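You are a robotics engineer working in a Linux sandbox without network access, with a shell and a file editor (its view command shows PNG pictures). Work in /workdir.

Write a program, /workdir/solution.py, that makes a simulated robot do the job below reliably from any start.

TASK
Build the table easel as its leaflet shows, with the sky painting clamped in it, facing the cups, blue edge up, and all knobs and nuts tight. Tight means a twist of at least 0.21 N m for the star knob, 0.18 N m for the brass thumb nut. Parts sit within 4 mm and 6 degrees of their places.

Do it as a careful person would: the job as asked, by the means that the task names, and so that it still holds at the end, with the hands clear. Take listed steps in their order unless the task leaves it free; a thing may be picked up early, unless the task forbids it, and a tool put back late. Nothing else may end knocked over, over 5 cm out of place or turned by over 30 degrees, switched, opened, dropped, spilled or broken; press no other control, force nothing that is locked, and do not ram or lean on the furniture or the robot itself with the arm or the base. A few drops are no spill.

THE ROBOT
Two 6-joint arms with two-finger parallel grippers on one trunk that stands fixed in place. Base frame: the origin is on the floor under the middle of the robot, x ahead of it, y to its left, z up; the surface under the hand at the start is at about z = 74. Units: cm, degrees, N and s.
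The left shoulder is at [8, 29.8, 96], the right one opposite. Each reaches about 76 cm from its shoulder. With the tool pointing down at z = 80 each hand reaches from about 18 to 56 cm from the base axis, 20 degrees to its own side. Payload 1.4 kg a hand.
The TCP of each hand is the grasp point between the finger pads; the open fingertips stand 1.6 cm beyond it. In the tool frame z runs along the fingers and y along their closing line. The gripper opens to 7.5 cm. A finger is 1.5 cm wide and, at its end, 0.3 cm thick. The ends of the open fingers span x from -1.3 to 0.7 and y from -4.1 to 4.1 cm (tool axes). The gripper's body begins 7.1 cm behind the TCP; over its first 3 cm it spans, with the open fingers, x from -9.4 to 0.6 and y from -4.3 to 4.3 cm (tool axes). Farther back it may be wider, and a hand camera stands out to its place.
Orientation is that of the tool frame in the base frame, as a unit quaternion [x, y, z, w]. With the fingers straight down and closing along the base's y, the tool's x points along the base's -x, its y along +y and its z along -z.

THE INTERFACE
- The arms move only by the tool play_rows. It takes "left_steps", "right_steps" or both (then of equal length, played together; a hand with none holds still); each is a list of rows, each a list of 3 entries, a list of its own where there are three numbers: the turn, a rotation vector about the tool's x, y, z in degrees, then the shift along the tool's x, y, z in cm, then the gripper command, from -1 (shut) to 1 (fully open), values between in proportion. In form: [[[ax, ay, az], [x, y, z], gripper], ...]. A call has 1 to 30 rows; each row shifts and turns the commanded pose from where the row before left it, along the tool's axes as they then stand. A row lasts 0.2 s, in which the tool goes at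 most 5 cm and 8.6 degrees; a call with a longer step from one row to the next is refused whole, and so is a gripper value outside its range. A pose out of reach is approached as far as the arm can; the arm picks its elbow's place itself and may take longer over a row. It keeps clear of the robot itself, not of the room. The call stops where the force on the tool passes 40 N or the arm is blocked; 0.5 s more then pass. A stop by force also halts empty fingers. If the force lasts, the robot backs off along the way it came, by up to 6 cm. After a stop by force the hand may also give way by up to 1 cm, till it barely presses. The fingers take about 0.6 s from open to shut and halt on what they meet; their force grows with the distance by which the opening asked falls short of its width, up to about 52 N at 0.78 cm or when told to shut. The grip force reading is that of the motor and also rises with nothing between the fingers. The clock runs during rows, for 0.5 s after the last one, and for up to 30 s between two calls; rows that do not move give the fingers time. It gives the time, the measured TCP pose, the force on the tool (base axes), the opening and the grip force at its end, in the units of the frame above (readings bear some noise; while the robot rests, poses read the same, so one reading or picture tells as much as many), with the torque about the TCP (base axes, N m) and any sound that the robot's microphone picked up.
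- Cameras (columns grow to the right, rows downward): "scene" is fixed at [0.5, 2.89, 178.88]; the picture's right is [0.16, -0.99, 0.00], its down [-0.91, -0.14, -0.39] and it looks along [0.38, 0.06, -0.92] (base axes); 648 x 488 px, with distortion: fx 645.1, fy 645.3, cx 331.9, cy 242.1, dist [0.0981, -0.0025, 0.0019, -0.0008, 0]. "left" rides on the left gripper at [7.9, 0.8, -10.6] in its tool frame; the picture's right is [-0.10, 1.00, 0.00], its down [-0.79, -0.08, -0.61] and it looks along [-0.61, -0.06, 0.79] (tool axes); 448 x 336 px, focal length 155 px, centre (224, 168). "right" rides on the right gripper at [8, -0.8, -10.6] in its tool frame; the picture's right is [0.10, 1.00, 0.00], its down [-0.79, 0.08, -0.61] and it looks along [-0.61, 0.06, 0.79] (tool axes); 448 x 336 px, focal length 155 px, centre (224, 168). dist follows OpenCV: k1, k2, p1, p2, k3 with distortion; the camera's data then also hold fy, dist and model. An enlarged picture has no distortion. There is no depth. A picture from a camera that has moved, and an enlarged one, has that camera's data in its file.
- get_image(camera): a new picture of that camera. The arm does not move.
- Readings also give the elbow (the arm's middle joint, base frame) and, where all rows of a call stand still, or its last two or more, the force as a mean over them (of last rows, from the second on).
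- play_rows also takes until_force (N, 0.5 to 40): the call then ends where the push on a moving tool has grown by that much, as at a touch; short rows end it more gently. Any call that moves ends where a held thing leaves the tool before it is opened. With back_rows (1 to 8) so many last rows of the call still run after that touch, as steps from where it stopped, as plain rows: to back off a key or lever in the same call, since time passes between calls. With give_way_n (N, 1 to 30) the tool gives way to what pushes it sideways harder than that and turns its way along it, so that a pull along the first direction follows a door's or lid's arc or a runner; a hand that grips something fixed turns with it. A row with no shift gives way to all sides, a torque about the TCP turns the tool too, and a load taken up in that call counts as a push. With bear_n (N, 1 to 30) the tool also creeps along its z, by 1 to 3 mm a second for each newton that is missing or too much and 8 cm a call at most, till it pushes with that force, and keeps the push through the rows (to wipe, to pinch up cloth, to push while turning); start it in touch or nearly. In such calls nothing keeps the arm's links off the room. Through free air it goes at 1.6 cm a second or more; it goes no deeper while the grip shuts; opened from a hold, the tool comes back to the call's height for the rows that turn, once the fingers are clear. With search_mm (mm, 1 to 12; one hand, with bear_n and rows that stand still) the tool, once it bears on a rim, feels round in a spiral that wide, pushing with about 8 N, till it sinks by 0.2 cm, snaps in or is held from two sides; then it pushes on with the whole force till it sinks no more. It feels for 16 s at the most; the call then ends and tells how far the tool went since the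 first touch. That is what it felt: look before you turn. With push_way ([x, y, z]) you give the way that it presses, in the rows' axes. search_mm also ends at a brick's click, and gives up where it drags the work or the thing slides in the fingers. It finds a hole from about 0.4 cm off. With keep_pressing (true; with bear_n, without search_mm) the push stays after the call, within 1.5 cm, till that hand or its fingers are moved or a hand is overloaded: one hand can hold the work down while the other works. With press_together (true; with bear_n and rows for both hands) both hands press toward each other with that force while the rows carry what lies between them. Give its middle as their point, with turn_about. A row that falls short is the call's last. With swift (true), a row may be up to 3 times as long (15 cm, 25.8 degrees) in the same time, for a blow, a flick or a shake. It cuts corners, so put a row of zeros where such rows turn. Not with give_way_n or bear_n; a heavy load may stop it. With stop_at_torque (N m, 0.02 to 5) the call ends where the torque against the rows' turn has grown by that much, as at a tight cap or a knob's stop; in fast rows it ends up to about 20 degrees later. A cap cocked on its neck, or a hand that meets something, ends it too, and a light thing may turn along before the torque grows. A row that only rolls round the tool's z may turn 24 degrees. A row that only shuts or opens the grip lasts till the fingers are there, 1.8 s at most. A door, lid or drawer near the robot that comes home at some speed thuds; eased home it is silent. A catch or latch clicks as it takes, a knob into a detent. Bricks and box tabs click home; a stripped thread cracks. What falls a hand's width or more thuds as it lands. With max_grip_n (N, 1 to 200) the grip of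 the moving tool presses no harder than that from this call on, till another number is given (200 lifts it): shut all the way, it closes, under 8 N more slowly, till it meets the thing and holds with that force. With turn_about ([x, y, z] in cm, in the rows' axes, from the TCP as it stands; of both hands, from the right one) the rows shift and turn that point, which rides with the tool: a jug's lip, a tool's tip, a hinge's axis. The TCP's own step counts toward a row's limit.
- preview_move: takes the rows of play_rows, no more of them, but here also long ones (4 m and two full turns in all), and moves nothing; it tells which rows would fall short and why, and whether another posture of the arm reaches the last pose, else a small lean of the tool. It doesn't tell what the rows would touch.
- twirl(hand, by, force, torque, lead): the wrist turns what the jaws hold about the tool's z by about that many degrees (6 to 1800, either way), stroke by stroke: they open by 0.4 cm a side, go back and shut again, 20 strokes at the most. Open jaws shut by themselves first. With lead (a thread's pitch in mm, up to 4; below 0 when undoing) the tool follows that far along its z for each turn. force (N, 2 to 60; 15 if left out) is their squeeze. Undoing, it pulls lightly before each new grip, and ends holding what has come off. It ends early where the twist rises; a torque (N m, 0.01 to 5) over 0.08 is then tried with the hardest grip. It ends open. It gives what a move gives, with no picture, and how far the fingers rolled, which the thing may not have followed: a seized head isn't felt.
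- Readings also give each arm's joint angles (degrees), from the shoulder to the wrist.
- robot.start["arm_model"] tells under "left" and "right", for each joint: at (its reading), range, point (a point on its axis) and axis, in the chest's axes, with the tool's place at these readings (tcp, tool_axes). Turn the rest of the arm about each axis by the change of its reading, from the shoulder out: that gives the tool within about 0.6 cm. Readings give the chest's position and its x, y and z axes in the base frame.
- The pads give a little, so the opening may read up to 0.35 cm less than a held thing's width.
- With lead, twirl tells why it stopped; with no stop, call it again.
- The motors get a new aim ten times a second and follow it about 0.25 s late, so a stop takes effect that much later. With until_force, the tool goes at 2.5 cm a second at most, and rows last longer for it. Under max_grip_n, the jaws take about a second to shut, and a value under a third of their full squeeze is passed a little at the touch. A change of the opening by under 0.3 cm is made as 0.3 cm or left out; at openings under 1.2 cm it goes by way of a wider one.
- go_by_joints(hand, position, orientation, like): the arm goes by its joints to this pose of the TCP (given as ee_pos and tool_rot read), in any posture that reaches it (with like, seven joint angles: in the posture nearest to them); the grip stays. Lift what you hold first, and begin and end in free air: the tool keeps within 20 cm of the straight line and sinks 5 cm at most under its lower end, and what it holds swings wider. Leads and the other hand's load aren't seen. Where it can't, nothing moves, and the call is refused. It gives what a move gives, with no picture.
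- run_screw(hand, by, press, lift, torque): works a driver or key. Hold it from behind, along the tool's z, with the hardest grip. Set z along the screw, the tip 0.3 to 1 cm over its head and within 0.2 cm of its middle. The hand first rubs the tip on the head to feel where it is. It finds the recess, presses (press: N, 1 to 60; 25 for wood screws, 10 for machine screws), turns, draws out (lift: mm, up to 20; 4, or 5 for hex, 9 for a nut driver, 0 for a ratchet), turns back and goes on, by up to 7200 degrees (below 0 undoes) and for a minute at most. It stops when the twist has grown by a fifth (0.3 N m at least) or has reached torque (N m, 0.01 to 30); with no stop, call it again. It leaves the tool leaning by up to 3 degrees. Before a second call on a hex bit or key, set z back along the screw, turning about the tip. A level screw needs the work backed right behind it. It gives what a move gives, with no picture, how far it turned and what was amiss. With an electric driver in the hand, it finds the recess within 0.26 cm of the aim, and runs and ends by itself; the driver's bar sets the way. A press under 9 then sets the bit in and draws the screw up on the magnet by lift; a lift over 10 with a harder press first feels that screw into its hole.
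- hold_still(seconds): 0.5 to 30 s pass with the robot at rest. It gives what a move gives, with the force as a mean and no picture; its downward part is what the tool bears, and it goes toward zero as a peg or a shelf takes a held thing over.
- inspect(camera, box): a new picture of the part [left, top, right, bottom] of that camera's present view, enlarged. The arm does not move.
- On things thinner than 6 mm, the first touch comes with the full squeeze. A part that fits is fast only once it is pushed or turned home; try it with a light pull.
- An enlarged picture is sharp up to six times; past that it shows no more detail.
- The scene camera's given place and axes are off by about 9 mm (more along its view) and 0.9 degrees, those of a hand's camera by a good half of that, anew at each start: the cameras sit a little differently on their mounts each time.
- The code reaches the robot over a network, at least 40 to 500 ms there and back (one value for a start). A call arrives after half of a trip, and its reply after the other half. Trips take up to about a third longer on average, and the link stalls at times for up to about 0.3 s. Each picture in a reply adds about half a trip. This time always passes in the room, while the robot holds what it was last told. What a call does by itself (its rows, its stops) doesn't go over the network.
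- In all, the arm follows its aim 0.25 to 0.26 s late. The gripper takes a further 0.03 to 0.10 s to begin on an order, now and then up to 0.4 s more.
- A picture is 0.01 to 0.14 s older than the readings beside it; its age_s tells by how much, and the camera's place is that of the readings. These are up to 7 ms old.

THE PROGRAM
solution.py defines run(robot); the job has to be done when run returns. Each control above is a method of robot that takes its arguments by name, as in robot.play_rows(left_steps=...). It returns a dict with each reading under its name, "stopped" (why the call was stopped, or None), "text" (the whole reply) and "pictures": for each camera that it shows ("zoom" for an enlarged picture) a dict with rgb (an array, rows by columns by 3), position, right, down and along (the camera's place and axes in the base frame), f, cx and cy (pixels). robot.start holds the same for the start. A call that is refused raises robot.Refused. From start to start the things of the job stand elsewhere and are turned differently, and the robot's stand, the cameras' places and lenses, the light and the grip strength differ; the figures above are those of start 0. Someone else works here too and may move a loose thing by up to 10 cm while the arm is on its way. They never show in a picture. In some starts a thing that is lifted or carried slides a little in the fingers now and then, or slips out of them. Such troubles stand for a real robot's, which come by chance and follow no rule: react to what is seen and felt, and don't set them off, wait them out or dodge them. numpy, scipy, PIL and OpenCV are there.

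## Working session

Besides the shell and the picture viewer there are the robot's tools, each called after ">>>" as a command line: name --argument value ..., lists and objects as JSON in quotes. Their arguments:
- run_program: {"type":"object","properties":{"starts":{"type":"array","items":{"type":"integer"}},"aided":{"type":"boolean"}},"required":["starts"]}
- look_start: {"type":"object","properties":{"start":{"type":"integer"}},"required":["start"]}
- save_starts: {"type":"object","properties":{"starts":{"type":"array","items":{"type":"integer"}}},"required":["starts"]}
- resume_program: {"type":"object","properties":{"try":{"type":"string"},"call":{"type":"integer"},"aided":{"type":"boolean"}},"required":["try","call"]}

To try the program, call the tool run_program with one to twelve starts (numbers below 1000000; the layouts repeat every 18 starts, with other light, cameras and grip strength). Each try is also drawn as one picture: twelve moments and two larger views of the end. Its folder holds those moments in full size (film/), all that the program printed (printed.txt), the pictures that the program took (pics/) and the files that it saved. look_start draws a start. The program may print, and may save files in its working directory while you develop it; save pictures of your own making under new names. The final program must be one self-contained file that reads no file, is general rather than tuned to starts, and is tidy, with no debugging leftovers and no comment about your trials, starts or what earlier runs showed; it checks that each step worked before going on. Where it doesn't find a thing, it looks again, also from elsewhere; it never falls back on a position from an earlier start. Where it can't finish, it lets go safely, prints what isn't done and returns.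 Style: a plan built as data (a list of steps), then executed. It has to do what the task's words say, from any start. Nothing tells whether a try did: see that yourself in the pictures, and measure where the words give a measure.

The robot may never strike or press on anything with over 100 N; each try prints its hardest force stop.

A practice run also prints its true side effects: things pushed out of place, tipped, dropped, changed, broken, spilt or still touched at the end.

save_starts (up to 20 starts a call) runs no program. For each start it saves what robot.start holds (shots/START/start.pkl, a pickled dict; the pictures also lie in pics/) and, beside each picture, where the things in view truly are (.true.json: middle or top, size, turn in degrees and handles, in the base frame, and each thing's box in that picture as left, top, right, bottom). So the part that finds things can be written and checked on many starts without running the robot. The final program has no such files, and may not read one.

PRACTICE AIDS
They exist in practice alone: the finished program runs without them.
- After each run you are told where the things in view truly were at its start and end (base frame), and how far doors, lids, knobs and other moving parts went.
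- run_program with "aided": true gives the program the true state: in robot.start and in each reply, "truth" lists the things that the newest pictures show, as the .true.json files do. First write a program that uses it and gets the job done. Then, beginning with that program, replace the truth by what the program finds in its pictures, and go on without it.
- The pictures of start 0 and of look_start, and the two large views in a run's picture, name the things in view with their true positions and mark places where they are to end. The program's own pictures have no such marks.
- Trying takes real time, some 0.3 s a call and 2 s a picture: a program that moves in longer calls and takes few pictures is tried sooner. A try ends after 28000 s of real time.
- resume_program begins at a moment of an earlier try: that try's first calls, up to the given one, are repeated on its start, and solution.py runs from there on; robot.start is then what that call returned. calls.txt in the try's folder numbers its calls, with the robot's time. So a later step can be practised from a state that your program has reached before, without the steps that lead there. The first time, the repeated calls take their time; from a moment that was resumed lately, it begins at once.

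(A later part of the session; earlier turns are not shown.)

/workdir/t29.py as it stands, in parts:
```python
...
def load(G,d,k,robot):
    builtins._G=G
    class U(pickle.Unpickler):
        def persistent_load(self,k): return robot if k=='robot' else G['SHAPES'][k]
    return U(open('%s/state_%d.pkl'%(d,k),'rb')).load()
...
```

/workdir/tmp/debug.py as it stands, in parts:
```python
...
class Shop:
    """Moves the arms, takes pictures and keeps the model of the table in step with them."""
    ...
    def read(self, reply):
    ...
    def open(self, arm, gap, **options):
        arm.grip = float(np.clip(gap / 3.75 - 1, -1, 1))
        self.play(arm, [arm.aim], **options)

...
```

>>> run_program --starts '[252,254]' --aided true

```text
start 252: the program crashed; ended at 0 s after 0 calls; force stops 0; side effects: none; picture: runs/052_start252/film.png
truly, at the start (base frame, cm): easel base middle [33.2, 14.8, 77.5], turned -94.0 degrees; foot beam middle [17.6, 14.1, 75.8], turned -91.0 degrees; easel upright middle [28.0, 32.2, 74.9], turned -88.0 degrees; ledge peg middle [22.4, 20.0, 76.4], turned 104.0 degrees; dipper cup middle [17.8, -2.4, 75.7], turned -95.0 degrees; easel upright middle [28.3, 37.6, 74.9], turned -85.0 degrees; ledge peg middle [22.4, 24.3, 76.4], turned -16.0 degrees; dipper cup middle [59.1, -2.0, 75.7], turned 117.0 degrees; canvas ledge middle [29.2, 48.8, 76.0], turned -168.0 degrees; sky painting middle [44.1, -16.2, 81.3], turned -86.0 degrees; top clamp middle [32.9, -9.6, 75.1], turned -87.0 degrees; head rail middle [23.8, -7.6, 74.6], turned 86.0 degrees; star knob middle [27.3, -26.1, 74.7], turned 91.0 degrees; brass thumb nut middle [46.2, 35.2, 74.7], turned 81.0 degrees; star knob middle [33.3, -25.3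, 74.7], turned 0.0 degrees; brass thumb nut middle [49.8, 8.3, 74.7], turned -87.0 degrees
truly, at the end (base frame, cm): easel base middle [33.2, 14.8, 77.5], turned -94.0 degrees; foot beam middle [17.6, 14.1, 75.8], turned -91.0 degrees; easel upright middle [28.0, 32.2, 74.9], turned -88.0 degrees; ledge peg middle [22.4, 20.0, 76.4], turned 104.0 degrees; dipper cup middle [17.8, -2.4, 75.7], turned -95.0 degrees; easel upright middle [28.3, 37.6, 74.9], turned -85.0 degrees; ledge peg middle [22.4, 24.3, 76.4], turned -16.0 degrees; dipper cup middle [59.1, -2.0, 75.7], turned 117.0 degrees; canvas ledge middle [29.2, 48.8, 76.0], turned -168.0 degrees; sky painting middle [44.1, -16.2, 81.3], turned -86.0 degrees; top clamp middle [32.9, -9.6, 75.1], turned -87.0 degrees; head rail middle [23.8, -7.6, 74.6], turned 86.0 degrees; star knob middle [27.3, -26.1, 74.7], turned 91.0 degrees; brass thumb nut middle [46.2, 35.2, 74.7], turned 81.0 degrees; star knob middle [33.3, -25.3, 74.7], turned 0.0 degrees; brass thumb nut middle [49.8, 8.3, 74.7], turned -87.0 degrees
arse
    flags = _parse_flags(source, state, char)
    char = sourceget()
    self.__next()
    ~~~~~~~~~~~^^
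RecursionError: maximum recursion depth exceeded

partial practice plan ended

start 254: the program crashed; ended at 0 s after 0 calls; force stops 0; side effects: none; picture: runs/052_start254/film.png
truly, at the start (base frame, cm): easel base middle [44.5, 22.2, 77.5], turned -91.0 degrees; foot beam middle [26.3, 21.4, 75.8], turned -94.0 degrees; easel upright middle [40.3, 38.5, 74.9], turned -94.0 degrees; ledge peg middle [57.5, 7.2, 76.4], turned 39.0 degrees; dipper cup middle [25.8, -13.2, 75.7], turned 82.0 degrees; easel upright middle [41.9, 44.4, 74.9], turned -89.0 degrees; ledge peg middle [51.3, 2.8, 76.4], turned -161.0 degrees; dipper cup middle [35.4, -10.2, 75.7], turned -131.0 degrees; canvas ledge middle [37.2, 52.0, 76.0], turned -9.0 degrees; sky painting middle [53.1, -9.8, 81.3], turned -89.0 degrees; top clamp middle [43.2, -2.8, 75.1], turned -89.0 degrees; head rail middle [27.4, 0.1, 74.6], turned -103.0 degrees; star knob middle [33.9, -0.5, 74.7], turned -124.0 degrees; brass thumb nut middle [33.7, 9.3, 74.7], turned 99.0 degrees; star knob middle [64.1, 9.0, 74.7], turned -125.0 degrees; brass thumb nut middle [55.6, 17.4, 74.7], turned -173.0 degrees
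truly, at the end (base frame, cm): easel base middle [44.5, 22.2, 77.5], turned -91.0 degrees; foot beam middle [26.3, 21.4, 75.8], turned -94.0 degrees; easel upright middle [40.3, 38.5, 74.9], turned -94.0 degrees; ledge peg middle [57.5, 7.2, 76.4], turned 39.0 degrees; dipper cup middle [25.8, -13.2, 75.7], turned 82.0 degrees; easel upright middle [41.9, 44.4, 74.9], turned -89.0 degrees; ledge peg middle [51.3, 2.8, 76.4], turned -161.0 degrees; dipper cup middle [35.4, -10.2, 75.7], turned -131.0 degrees; canvas ledge middle [37.2, 52.0, 76.0], turned -9.0 degrees; sky painting middle [53.1, -9.8, 81.3], turned -89.0 degrees; top clamp middle [43.2, -2.8, 75.1], turned -89.0 degrees; head rail middle [27.4, 0.1, 74.6], turned -103.0 degrees; star knob middle [33.9, -0.5, 74.7], turned -124.0 degrees; brass thumb nut middle [33.7, 9.3, 74.7], turned 99.0 degrees; star knob middle [64.1, 9.0, 74.7], turned -125.0 degrees; brass thumb nut middle [55.6, 17.4, 74.7], turned -173.0 degrees
arse
    flags = _parse_flags(source, state, char)
    char = sourceget()
    self.__next()
    ~~~~~~~~~~~^^
RecursionError: maximum recursion depth exceeded

partial practice plan ended
```

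```bash
cd /workdir && cp bak/final_v3.py solution.py && for d in runs/052_start*; do echo $d; grep -a "STEP\|TROUBLE\|tight \|entry\|seated .*nut\|turned 2[0-9][0-9][0-9]" $d/log.txt | cut -c1-175 | tail -42; done
```

```text
runs/052_start252
runs/052_start254
```

```bash
cd /workdir && grep -n "_read\b\|_run\b" tmp/debug.py | cut -c1-110; python - <<'E'
import calendar,time
s=open('/workdir/tmp/debug.py').read()
now=time.gmtime(); stop=calendar.timegm((now.tm_year,now.tm_mon,now.tm_mday,3,59,30))
s+='''

UPPER_WORKS = ["right upright", "left upright", "head rail", "left nut", "right nut"]
PLAN = PLAN[:6] + [("face_easel", UPPER_WORKS), ("mount", "right upright"), ("mount", "left upright"), ("mount", "head rail"),
                   ("mount", "left nut"), ("mount", "right nut"), ("tighten", "left nut"), ("stand_clear",)]
import time as wall
plain_read, plain_run, began = Shop.read, run, wall.time()
def guarded_read(self, reply):
    if wall.time() > %d or wall.time() - began > %d:
        raise SystemExit("practice time is up")
    return plain_read(self, reply)
Shop.read = guarded_read
def run(robot):
    plain_run(robot)
    raise SystemExit("partial practice plan ended")
''' % (stop, stop-time.time()-20)
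open('/workdir/solution.py','w').write(s); print(stop-time.time())
E
cd tmp/replay && python - <<'E'
import pickle,glob
G={'__name__':'sol'}; exec(compile(open('/workdir/solution.py').read(),'solution.py','exec'),G)
class R: start=pickle.load(open(sorted(glob.glob('/workdir/shots/*/start.pkl'))[0],'rb'))
print(G['Builder'](R()).arms[0].gap, len(G['PLAN']))
E
```

```text
2785:_run = run
2787:    try: _run(robot)
1316.7576789855957
7.49 14
```

>>> run_program --starts '[252,254]' --aided true

```text
start 252: the program crashed; ended at 1005 s after 409 calls; force stops 1, the hardest at 44 N; side effects: easel beam is still touched; picture: runs/053_start252/film.png
truly, at the start (base frame, cm): easel base middle [33.2, 14.8, 77.5], turned -94.0 degrees; foot beam middle [17.6, 14.1, 75.8], turned -91.0 degrees; easel upright middle [28.0, 32.2, 74.9], turned -88.0 degrees; ledge peg middle [22.4, 20.0, 76.4], turned 104.0 degrees; dipper cup middle [17.8, -2.4, 75.7], turned -95.0 degrees; easel upright middle [28.3, 37.6, 74.9], turned -85.0 degrees; ledge peg middle [22.4, 24.3, 76.4], turned -16.0 degrees; dipper cup middle [59.1, -2.0, 75.7], turned 117.0 degrees; canvas ledge middle [29.2, 48.8, 76.0], turned -168.0 degrees; sky painting middle [44.1, -16.2, 81.3], turned -86.0 degrees; top clamp middle [32.9, -9.6, 75.1], turned -87.0 degrees; head rail middle [23.8, -7.6, 74.6], turned 86.0 degrees; star knob middle [27.3, -26.1, 74.7], turned 91.0 degrees; brass thumb nut middle [46.2, 35.2, 74.7], turned 81.0 degrees; star knob middle [33.3, -25.3, 74.7], turned 0.0 degrees; brass thumb nut middle [49.8, 8.3, 74.7], turned -87.0 degrees
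truly, at the end (base frame, cm): easel base middle [9.1, 60.0, 107.9], turned 89.0 degrees; foot beam middle [5.5, 60.0, 108.3], turned 89.0 degrees; easel upright middle [28.0, 32.2, 74.9], turned -88.0 degrees; ledge peg middle [20.8, 21.1, 74.7], turned 56.0 degrees; dipper cup middle [17.8, -2.4, 75.7], turned -95.0 degrees; easel upright middle [28.3, 37.6, 74.9], turned -85.0 degrees; ledge peg middle [25.3, 23.0, 74.7], turned 63.0 degrees; dipper cup middle [59.1, -2.0, 75.7], turned 117.0 degrees; canvas ledge middle [29.2, 48.8, 76.0], turned -168.0 degrees; sky painting middle [44.1, -16.2, 81.3], turned -86.0 degrees; top clamp middle [32.9, -9.6, 75.1], turned -87.0 degrees; head rail middle [23.8, -7.6, 74.6], turned 86.0 degrees; brass thumb nut middle [46.2, 35.2, 74.7], turned 81.0 degrees; star knob middle [5.3, 49.7, 108.4], turned -110.0 degrees; brass thumb nut middle [49.8, 8.3, 74.7], turned -87.0 degrees; canvas holder middle [44.1, -16.2, 75.5], turned -86.0 degrees
Try 1 at 'mount right knob' was broken off: the knob is not where it was.
Try 1 at 'face_easel' was broken off: the left hand was stopped.
Try 2 at 'face_easel' was broken off: there is no place to put the base down.
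practice time is up

start 254: the program crashed; ended at 974 s after 425 calls; force stops 0; side effects: easel beam is still touched; picture: runs/053_start254/film.png
truly, at the start (base frame, cm): easel base middle [44.5, 22.2, 77.5], turned -91.0 degrees; foot beam middle [26.3, 21.4, 75.8], turned -94.0 degrees; easel upright middle [40.3, 38.5, 74.9], turned -94.0 degrees; ledge peg middle [57.5, 7.2, 76.4], turned 39.0 degrees; dipper cup middle [25.8, -13.2, 75.7], turned 82.0 degrees; easel upright middle [41.9, 44.4, 74.9], turned -89.0 degrees; ledge peg middle [51.3, 2.8, 76.4], turned -161.0 degrees; dipper cup middle [35.4, -10.2, 75.7], turned -131.0 degrees; canvas ledge middle [37.2, 52.0, 76.0], turned -9.0 degrees; sky painting middle [53.1, -9.8, 81.3], turned -89.0 degrees; top clamp middle [43.2, -2.8, 75.1], turned -89.0 degrees; head rail middle [27.4, 0.1, 74.6], turned -103.0 degrees; star knob middle [33.9, -0.5, 74.7], turned -124.0 degrees; brass thumb nut middle [33.7, 9.3, 74.7], turned 99.0 degrees; star knob middle [64.1, 9.0, 74.7], turned -125.0 degrees; brass thumb nut middle [55.6, 17.4, 74.7], turned -173.0 degrees
truly, at the end (base frame, cm): easel base middle [36.0, 23.0, 81.6], turned -17.0 degrees; foot beam middle [37.0, 26.6, 82.4], turned -17.0 degrees; easel upright middle [40.3, 38.5, 74.9], turned -94.0 degrees; ledge peg middle [57.5, 7.2, 76.4], turned 39.0 degrees; dipper cup middle [25.8, -13.2, 75.7], turned 82.0 degrees; easel upright middle [41.9, 44.4, 74.9], turned -89.0 degrees; ledge peg middle [51.3, 2.8, 76.4], turned -161.0 degrees; dipper cup middle [35.3, -10.9, 75.7], turned -132.0 degrees; canvas ledge middle [37.2, 52.0, 76.0], turned -9.0 degrees; sky painting middle [53.1, -9.8,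 81.3], turned -89.0 degrees; top clamp middle [43.2, -3.1, 75.1], turned -89.0 degrees; head rail middle [27.4, 0.1, 74.6], turned -103.0 degrees; star knob middle [27.4, 29.2, 84.8], turned -84.0 degrees; brass thumb nut middle [33.7, 9.3, 74.7], turned 99.0 degrees; star knob middle [46.5, 23.2, 85.0], turned -104.0 degrees; brass thumb nut middle [55.6, 17.4, 74.7], turned -173.0 degrees
Try 1 at 'face_easel' was broken off: the left hand falls short.
practice time is up
```

```bash
cd /workdir && cp bak/final_v3.py solution.py && for d in runs/053_start*; do echo $d; grep -a "STEP\|TROUBLE\|tight \|entry\|seated .*nut\|turned 2[0-9][0-9][0-9]" $d/log.txt | cut -c1-175 | tail -48; done
```

```text
runs/053_start252
   0 #0 STEP 0 survey  cpu 0 real 0
  91 #28 STEP 1 mount foot beam cpu 48 real 121
 213 #65 entry [0. 0.] 4.2 4.3982642309895965 [0.09 0.07 4.4 ] [ 0.2  0.2 -0. ]
 231 #77 STEP 2 mount left knob cpu 54 real 280
 299 #108 entry [0. 0.] 0.44999999999999996 0.6683734450385685 [0.23 0.09 0.67] [-0.  -0.7  0.5]
 306 #116 STEP 3 tighten left knob cpu 58 real 372
 498 #195 turned 2083 129 out 0.07 dragged 0.5 None [ 0.12  0.15 -0.38] [-0.5  0.4 -0. ] [33.36 15.5  74.  ] [ -0.   -0.  -93.8]
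 516 #202 turned 2159 76 out 0.03 dragged 0.1 None [ 0.01  0.1  -0.46] [0.  0.3 0.1] [33.34 15.47 74.  ] [ -0.   -0.  -93.9]
 530 #209 turned 2181 22 out 0.05 dragged -0.1 stopped in row 7 (left hand): the torque grew by the amount asked; the [ 0.17  0.06 -0.33] [-0.4  0.1 -0.1] [33.36 15.48 74.  ] 
 541 #216 turned 2185 4 out 0.04 dragged 0.0 stopped in row 4 (left hand): the torque grew by the amount asked; the [-0.01  0.08 -0.36] [-0.1  0.1 -0.1] [33.35 15.47 74.  ] [ 
 541 #216 tight left knob [([33.2, 15.3, 77.5], -94.0, 0), ([27.3, -26.1, 74.7], 91.0, 0), ([37.7, 25.0, 80.3], 67.0, 0)]
 544 #217 STEP 4 mount right knob cpu 64 real 673
 559 #223 TROUBLE mount the knob is not where it was 
 631 #257 entry [0. 0.] 0.44999999999999996 0.7820961087549421 [-0.04  0.05  0.78] [ 0.3  0.3 -0.2]
 638 #265 STEP 5 tighten right knob cpu 72 real 774
 870 #355 turned 2081 129 out 0.08 dragged -0.0 None [ 0.01  0.16 -0.25] [-0.4  0.1  0.1] [33.6  15.25 74.  ] [ -0.   -0.  -92.4]
 887 #362 turned 2159 78 out 0.06 dragged 0.0 None [ 0.08  0.13 -0.31] [-0.1  0.3  0.2] [33.61 15.26 74.  ] [ -0.   -0.  -92.5]
 901 #369 turned 2180 22 out 0.08 dragged -0.0 stopped in row 7 (left hand): the torque grew by the amount asked; the [ 0.12  0.04 -0.34] [-0.3 -0.2 -0.2] [33.62 15.25 74.  ] 
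 916 #377 turned 2182 2 out 0.10 dragged 0.0 stopped in row 4 (left hand): the torque grew by the amount asked; the [-0.06 -0.02 -0.34] [-0.1  0.1 -0.1] [33.59 15.26 74.  ] [ 
 916 #377 tight right knob [([33.5, 15.2, 77.5], -92.0, 0), ([36.8, 5.0, 80.3], 65.0, 0), ([37.7, 25.0, 80.3], 69.0, 0)]
 919 #378 STEP 6 face_easel  cpu 79 real 1084
 970 #394 TROUBLE face_easel the left hand was stopped 
 970 #394 TROUBLE face_easel there is no place to put the base down 
runs/053_start254
   0 #0 STEP 0 survey  cpu 0 real 0
  68 #24 STEP 1 mount foot beam cpu 46 real 100
 158 #50 entry [0. 0.] 4.2 4.253155590458576 [-0.13  0.07  4.25] [-0.3  0.1  0.1]
 175 #62 STEP 2 mount left knob cpu 50 real 215
 237 #93 entry [0. 0.] 0.44999999999999996 1.1595818950742256 [-0.21 -0.01  1.16] [ 0.3  0.9 -0. ]
 270 #111 entry [ 0.01 -0.1 ] 0.44999999999999996 1.2126083586320249 [-0.19 -0.08  1.21] [ 0.4  0.7 -0. ]
 302 #129 entry [0. 0.] 0.44999999999999996 0.7439523976379263 [-0.03  0.04  0.74] [ 0.2 -0.1 -0.1]
 308 #137 STEP 3 tighten left knob cpu 58 real 416
 539 #232 turned 2085 130 out 0.08 dragged -0.1 None [ 0.06 -0.02 -0.37] [-0.3  0.3  0.3] [44.93 22.91 74.  ] [ -0.   -0.  -91.7]
 556 #239 turned 2159 75 out 0.06 dragged -0.1 None [ 0.03 -0.03 -0.5 ] [-0.3  0.2  0.3] [44.92 22.92 74.  ] [ -0.   -0.  -91.7]
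 569 #246 turned 2178 19 out 0.06 dragged 0.1 stopped in row 7 (left hand): the torque grew by the amount asked; the [ 0.07  0.16 -0.19] [-0.5  0.2 -0.2] [44.92 22.92 74.  ] [
 580 #253 turned 2181 3 out 0.04 dragged 0.3 stopped in row 4 (left hand): the torque grew by the amount asked; the [ 0.02  0.11 -0.24] [-0.3  0.1 -0.3] [44.94 22.96 74.  ] [ 
 580 #253 tight left knob [([44.8, 23.0, 77.5], -92.0, 0), ([48.9, 32.9, 80.3], -159.0, 0), ([64.1, 9.0, 74.7], -125.0, 0)]
 583 #254 STEP 4 mount right knob cpu 64 real 731
 647 #286 entry [0. 0.] 0.44999999999999996 0.6667352558673372 [ 0.13 -0.01  0.67] [-0.2 -0.5  0. ]
 653 #294 STEP 5 tighten right knob cpu 69 real 818
 860 #381 turned 2084 129 out 0.07 dragged -0.1 None [-0.02  0.23 -0.18] [-0.4 -0.1  0.3] [44.74 22.82 74.  ] [ -0.   -0.  -92.3]
 877 #388 turned 2159 75 out 0.05 dragged 0.1 None [ 0.07  0.03 -0.3 ] [-0.1 -0.1  0.4] [44.72 22.82 74.  ] [ -0.   -0.  -92.4]
 890 #395 turned 2183 24 out 0.02 dragged -0.1 stopped in row 8 (left hand): the torque grew by the amount asked; the [ 0.16  0.13 -0.3 ] [-0.4  0.   0. ] [44.73 22.81 74.  ] 
 900 #402 turned 2183 0 out 0.01 dragged 0.1 stopped in row 3 (left hand): the torque grew by the amount asked; the [-0.08  0.07 -0.25] [-0.3 -0.  -0.3] [44.74 22.82 74.  ] [ 
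 900 #402 tight right knob [([44.7, 22.9, 77.5], -92.0, 0), ([48.9, 32.7, 80.3], -160.0, 0), ([48.0, 12.7, 80.3], -179.0, 0)]
 903 #403 STEP 6 face_easel  cpu 75 real 1125
 959 #421 TROUBLE face_easel the left hand falls short 
```

```bash
cd /workdir && for d in runs/053_start*; do awk '/STEP 6/{f=1} f' $d/log.txt | grep -av " place \|study" | cut -c1-165 | head -24; echo; done; diff bak/final_v2.py bak/final_v3.py | grep -c '^[<>]'; cmp solution.py bak/final_v3.py
```

```text
 919 #378 STEP 6 face_easel  cpu 79 real 1084
 919 #378 shift base left 0 [32. 14. 74.] [  0.   0. -60.]
 927 #379   play l 1  [37.53  6.04 85.55] F [1.4, -1.8, 0.0] M [0.03, -0.02, 0.01] gap 5.63 
 932 #380   play l 21  [37.41 16.31 82.81] F [0.1, -1.7, -0.2] M [0.06, -0.06, 0.05] gap 5.63 
 937 #382   play l 13  [37.53 16.25 81.43] F [0.5, -1.0, -0.1] M [0.0, 0.0, 0.02] gap 5.63 
 937 #383 align [ 0.02  0.   -0.07] [ 0.  -0.2 -0.2]
 942 #384   play l 17  [37.54 16.16 78.34] F [1.1, -0.4, 0.6] M [-0.01, -0.03, -0.01] gap 5.63 
 944 #385   play l 1 {'max_grip_n': 200} [37.41 16.22 78.32] F [0.7, 0.3, -1.1] M [0.12, 0.29, 0.01] gap 3.98 
 947 #386   play l 7  [37.56 15.99 82.21] F [0.1, 0.8, -8.8] M [0.1, -0.15, 0.01] gap 3.98 
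 947 #387 lifted [0.06 0.08 0.07] [ 0.2 -0.2 -0.1]
 952 #388   play l 15  [35.24 16.86 83.43] F [-0.2, -0.8, -4.2] M [0.16, 0.06, 0.02] gap 3.98 
 956 #389   play l 15  [34.13 17.54 80.67] F [-2.1, 0.1, 8.9] M [-0.38, -0.34, -0.05] gap 3.98 
 960 #390   play l 13  [34.13 17.51 80.51] F [-3.5, 1.6, 25.8] M [-0.59, -0.32, -0.05] gap 3.98 
 963 #391   play l 13  [34.1  17.52 80.22] F [-4.1, 1.2, 30.8] M [-0.69, -0.33, -0.02] gap 3.98 
 966 #392   play l 10  [34.11 17.48 80.05] F [-2.6, -1.8, 35.3] M [-0.49, 0.01, 0.05] gap 3.98 
 968 #393   play l 10  [33.94 17.64 80.56] F [-0.9, -0.4, 10.7] M [-0.15, -0.07, 0.04] gap 3.98 stops so far: 1, the hardest at 44 N | stopped in row 3 (left hand): 
 970 #394   play l 5  [35.76 16.54 81.87] F [0.3, -0.8, -8.1] M [0.1, -0.09, -0.01] gap 3.98 stops so far: 1, the hardest at 44 N
 970 #394 TROUBLE face_easel the left hand was stopped 
 980 #395   play l 30  [ 16.08  66.37 107.55] F [-2.2, -5.2, -12.3] M [-0.01, 0.18, -0.03] gap 3.98 stops so far: 1, the hardest at 44 N
 982 #396   play l 7  [  7.64  57.83 107.89] F [0.9, 4.7, -4.2] M [-0.16, 0.24, 0.03] gap 3.98 stops so far: 1, the hardest at 44 N
 992 #403   play r 15  [ 30.74 -45.8   95.74] F [1.0, -0.1, 0.9] M [0.02, 0.01, 0.02] gap 4.3 stops so far: 1, the hardest at 44 N
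 997 #405   play r 13  [ 32.72 -29.93  95.43] F [3.9, 0.0, 1.2] M [-0.02, 0.04, 0.04] gap 4.3 stops so far: 1, the hardest at 44 N
1001 #407   play r 11  [ 41.85 -21.35  97.77] F [-4.7, -1.2, -1.3] M [0.01, 0.03, 0.04] gap 4.3 stops so far: 1, the hardest at 44 N

 903 #403 STEP 6 face_easel  cpu 75 real 1125
 903 #403 shift base left 3 [38. -8. 74.] [  -0.   -0. -100.]
 906 #404   play l 1  [48.17 13.12 85.58] F [-2.3, 0.1, -1.2] M [0.0, -0.01, -0.02] gap 5.57 
 913 #405   play l 29  [48.22 23.47 82.91] F [-5.9, 0.8, 0.2] M [0.08, 0.02, 0.05] gap 5.57 
 917 #407   play l 13  [48.3  23.38 81.28] F [1.4, 0.3, 0.6] M [-0.01, 0.02, -0.03] gap 5.57 
 917 #408 align [ 0.08 -0.01 -0.23] [-0.   0.1 -0.4]
 921 #409   play l 10  [48.3  23.06 81.02] F [0.1, 0.1, 0.4] M [-0.02, -0.01, 0.0] gap 5.57 
 925 #410   play l 16  [48.3  23.2  78.12] F [2.0, -0.1, 0.1] M [-0.01, 0.02, -0.06] gap 5.57 
 927 #411   play l 1 {'max_grip_n': 200} [48.39 23.18 78.05] F [-1.1, 0.3, 0.0] M [-0.06, 0.25, -0.02] gap 3.97 
 929 #412   play l 7  [48.37 23.48 81.74] F [0.2, -0.4, -8.1] M [-0.08, -0.18, 0.04] gap 3.97 
 929 #413 lifted [-0.04 -0.11  0.12] [-0.2 -0.1 -0.1]
 937 #414   play l 30  [44.78 -4.39 92.15] F [-3.8, 3.7, -7.1] M [0.05, -0.18, -0.01] gap 3.97 
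 940 #415   play l 8  [41.95 -7.35 83.38] F [0.3, -0.5, -6.0] M [-0.01, -0.1, 0.01] gap 3.97 
 944 #416   play l 15  [41.84 -7.76 80.92] F [0.9, 5.2, 11.6] M [-0.02, 0.62, -0.23] gap 3.97 
 947 #417   play l 13  [41.96 -8.1  80.29] F [2.1, 5.7, 26.5] M [0.15, 1.0, -0.3] gap 4.03 
 950 #418   play l 10  [41.78 -8.11 79.72] F [2.2, 6.4, 30.1] M [0.1, 1.14, -0.15] gap 4.05 
 953 #419   play l 10  [41.81 -8.22 79.42] F [0.7, 4.1, 29.7] M [0.07, 1.18, -0.14] gap 4.06 
 956 #420   play l 10  [41.84 -8.3  79.39] F [-1.4, 5.6, 30.4] M [-0.01, 1.3, -0.16] gap 4.08 
 959 #421   play l 10  [41.91 -8.42 79.35] F [-1.0, 7.3, 30.3] M [-0.1, 1.34, -0.13] gap 4.1 
 959 #421 TROUBLE face_easel the left hand falls short 
 966 #422   play l 30  [37.69 26.01 86.76] F [0.8, -0.6, -4.3] M [0.17, 0.05, 0.02] gap 3.97 
 968 #423   play l 3  [36.98 26.73 82.3 ] F [-0.9, -1.5, -5.0] M [0.18, 0.08, -0.01] gap 3.97 
 972 #424   play l 15  [37.43 27.05 78.73] F [3.6, -0.2, -6.0] M [0.05, 0.33, 0.02] gap 3.97 

48
```

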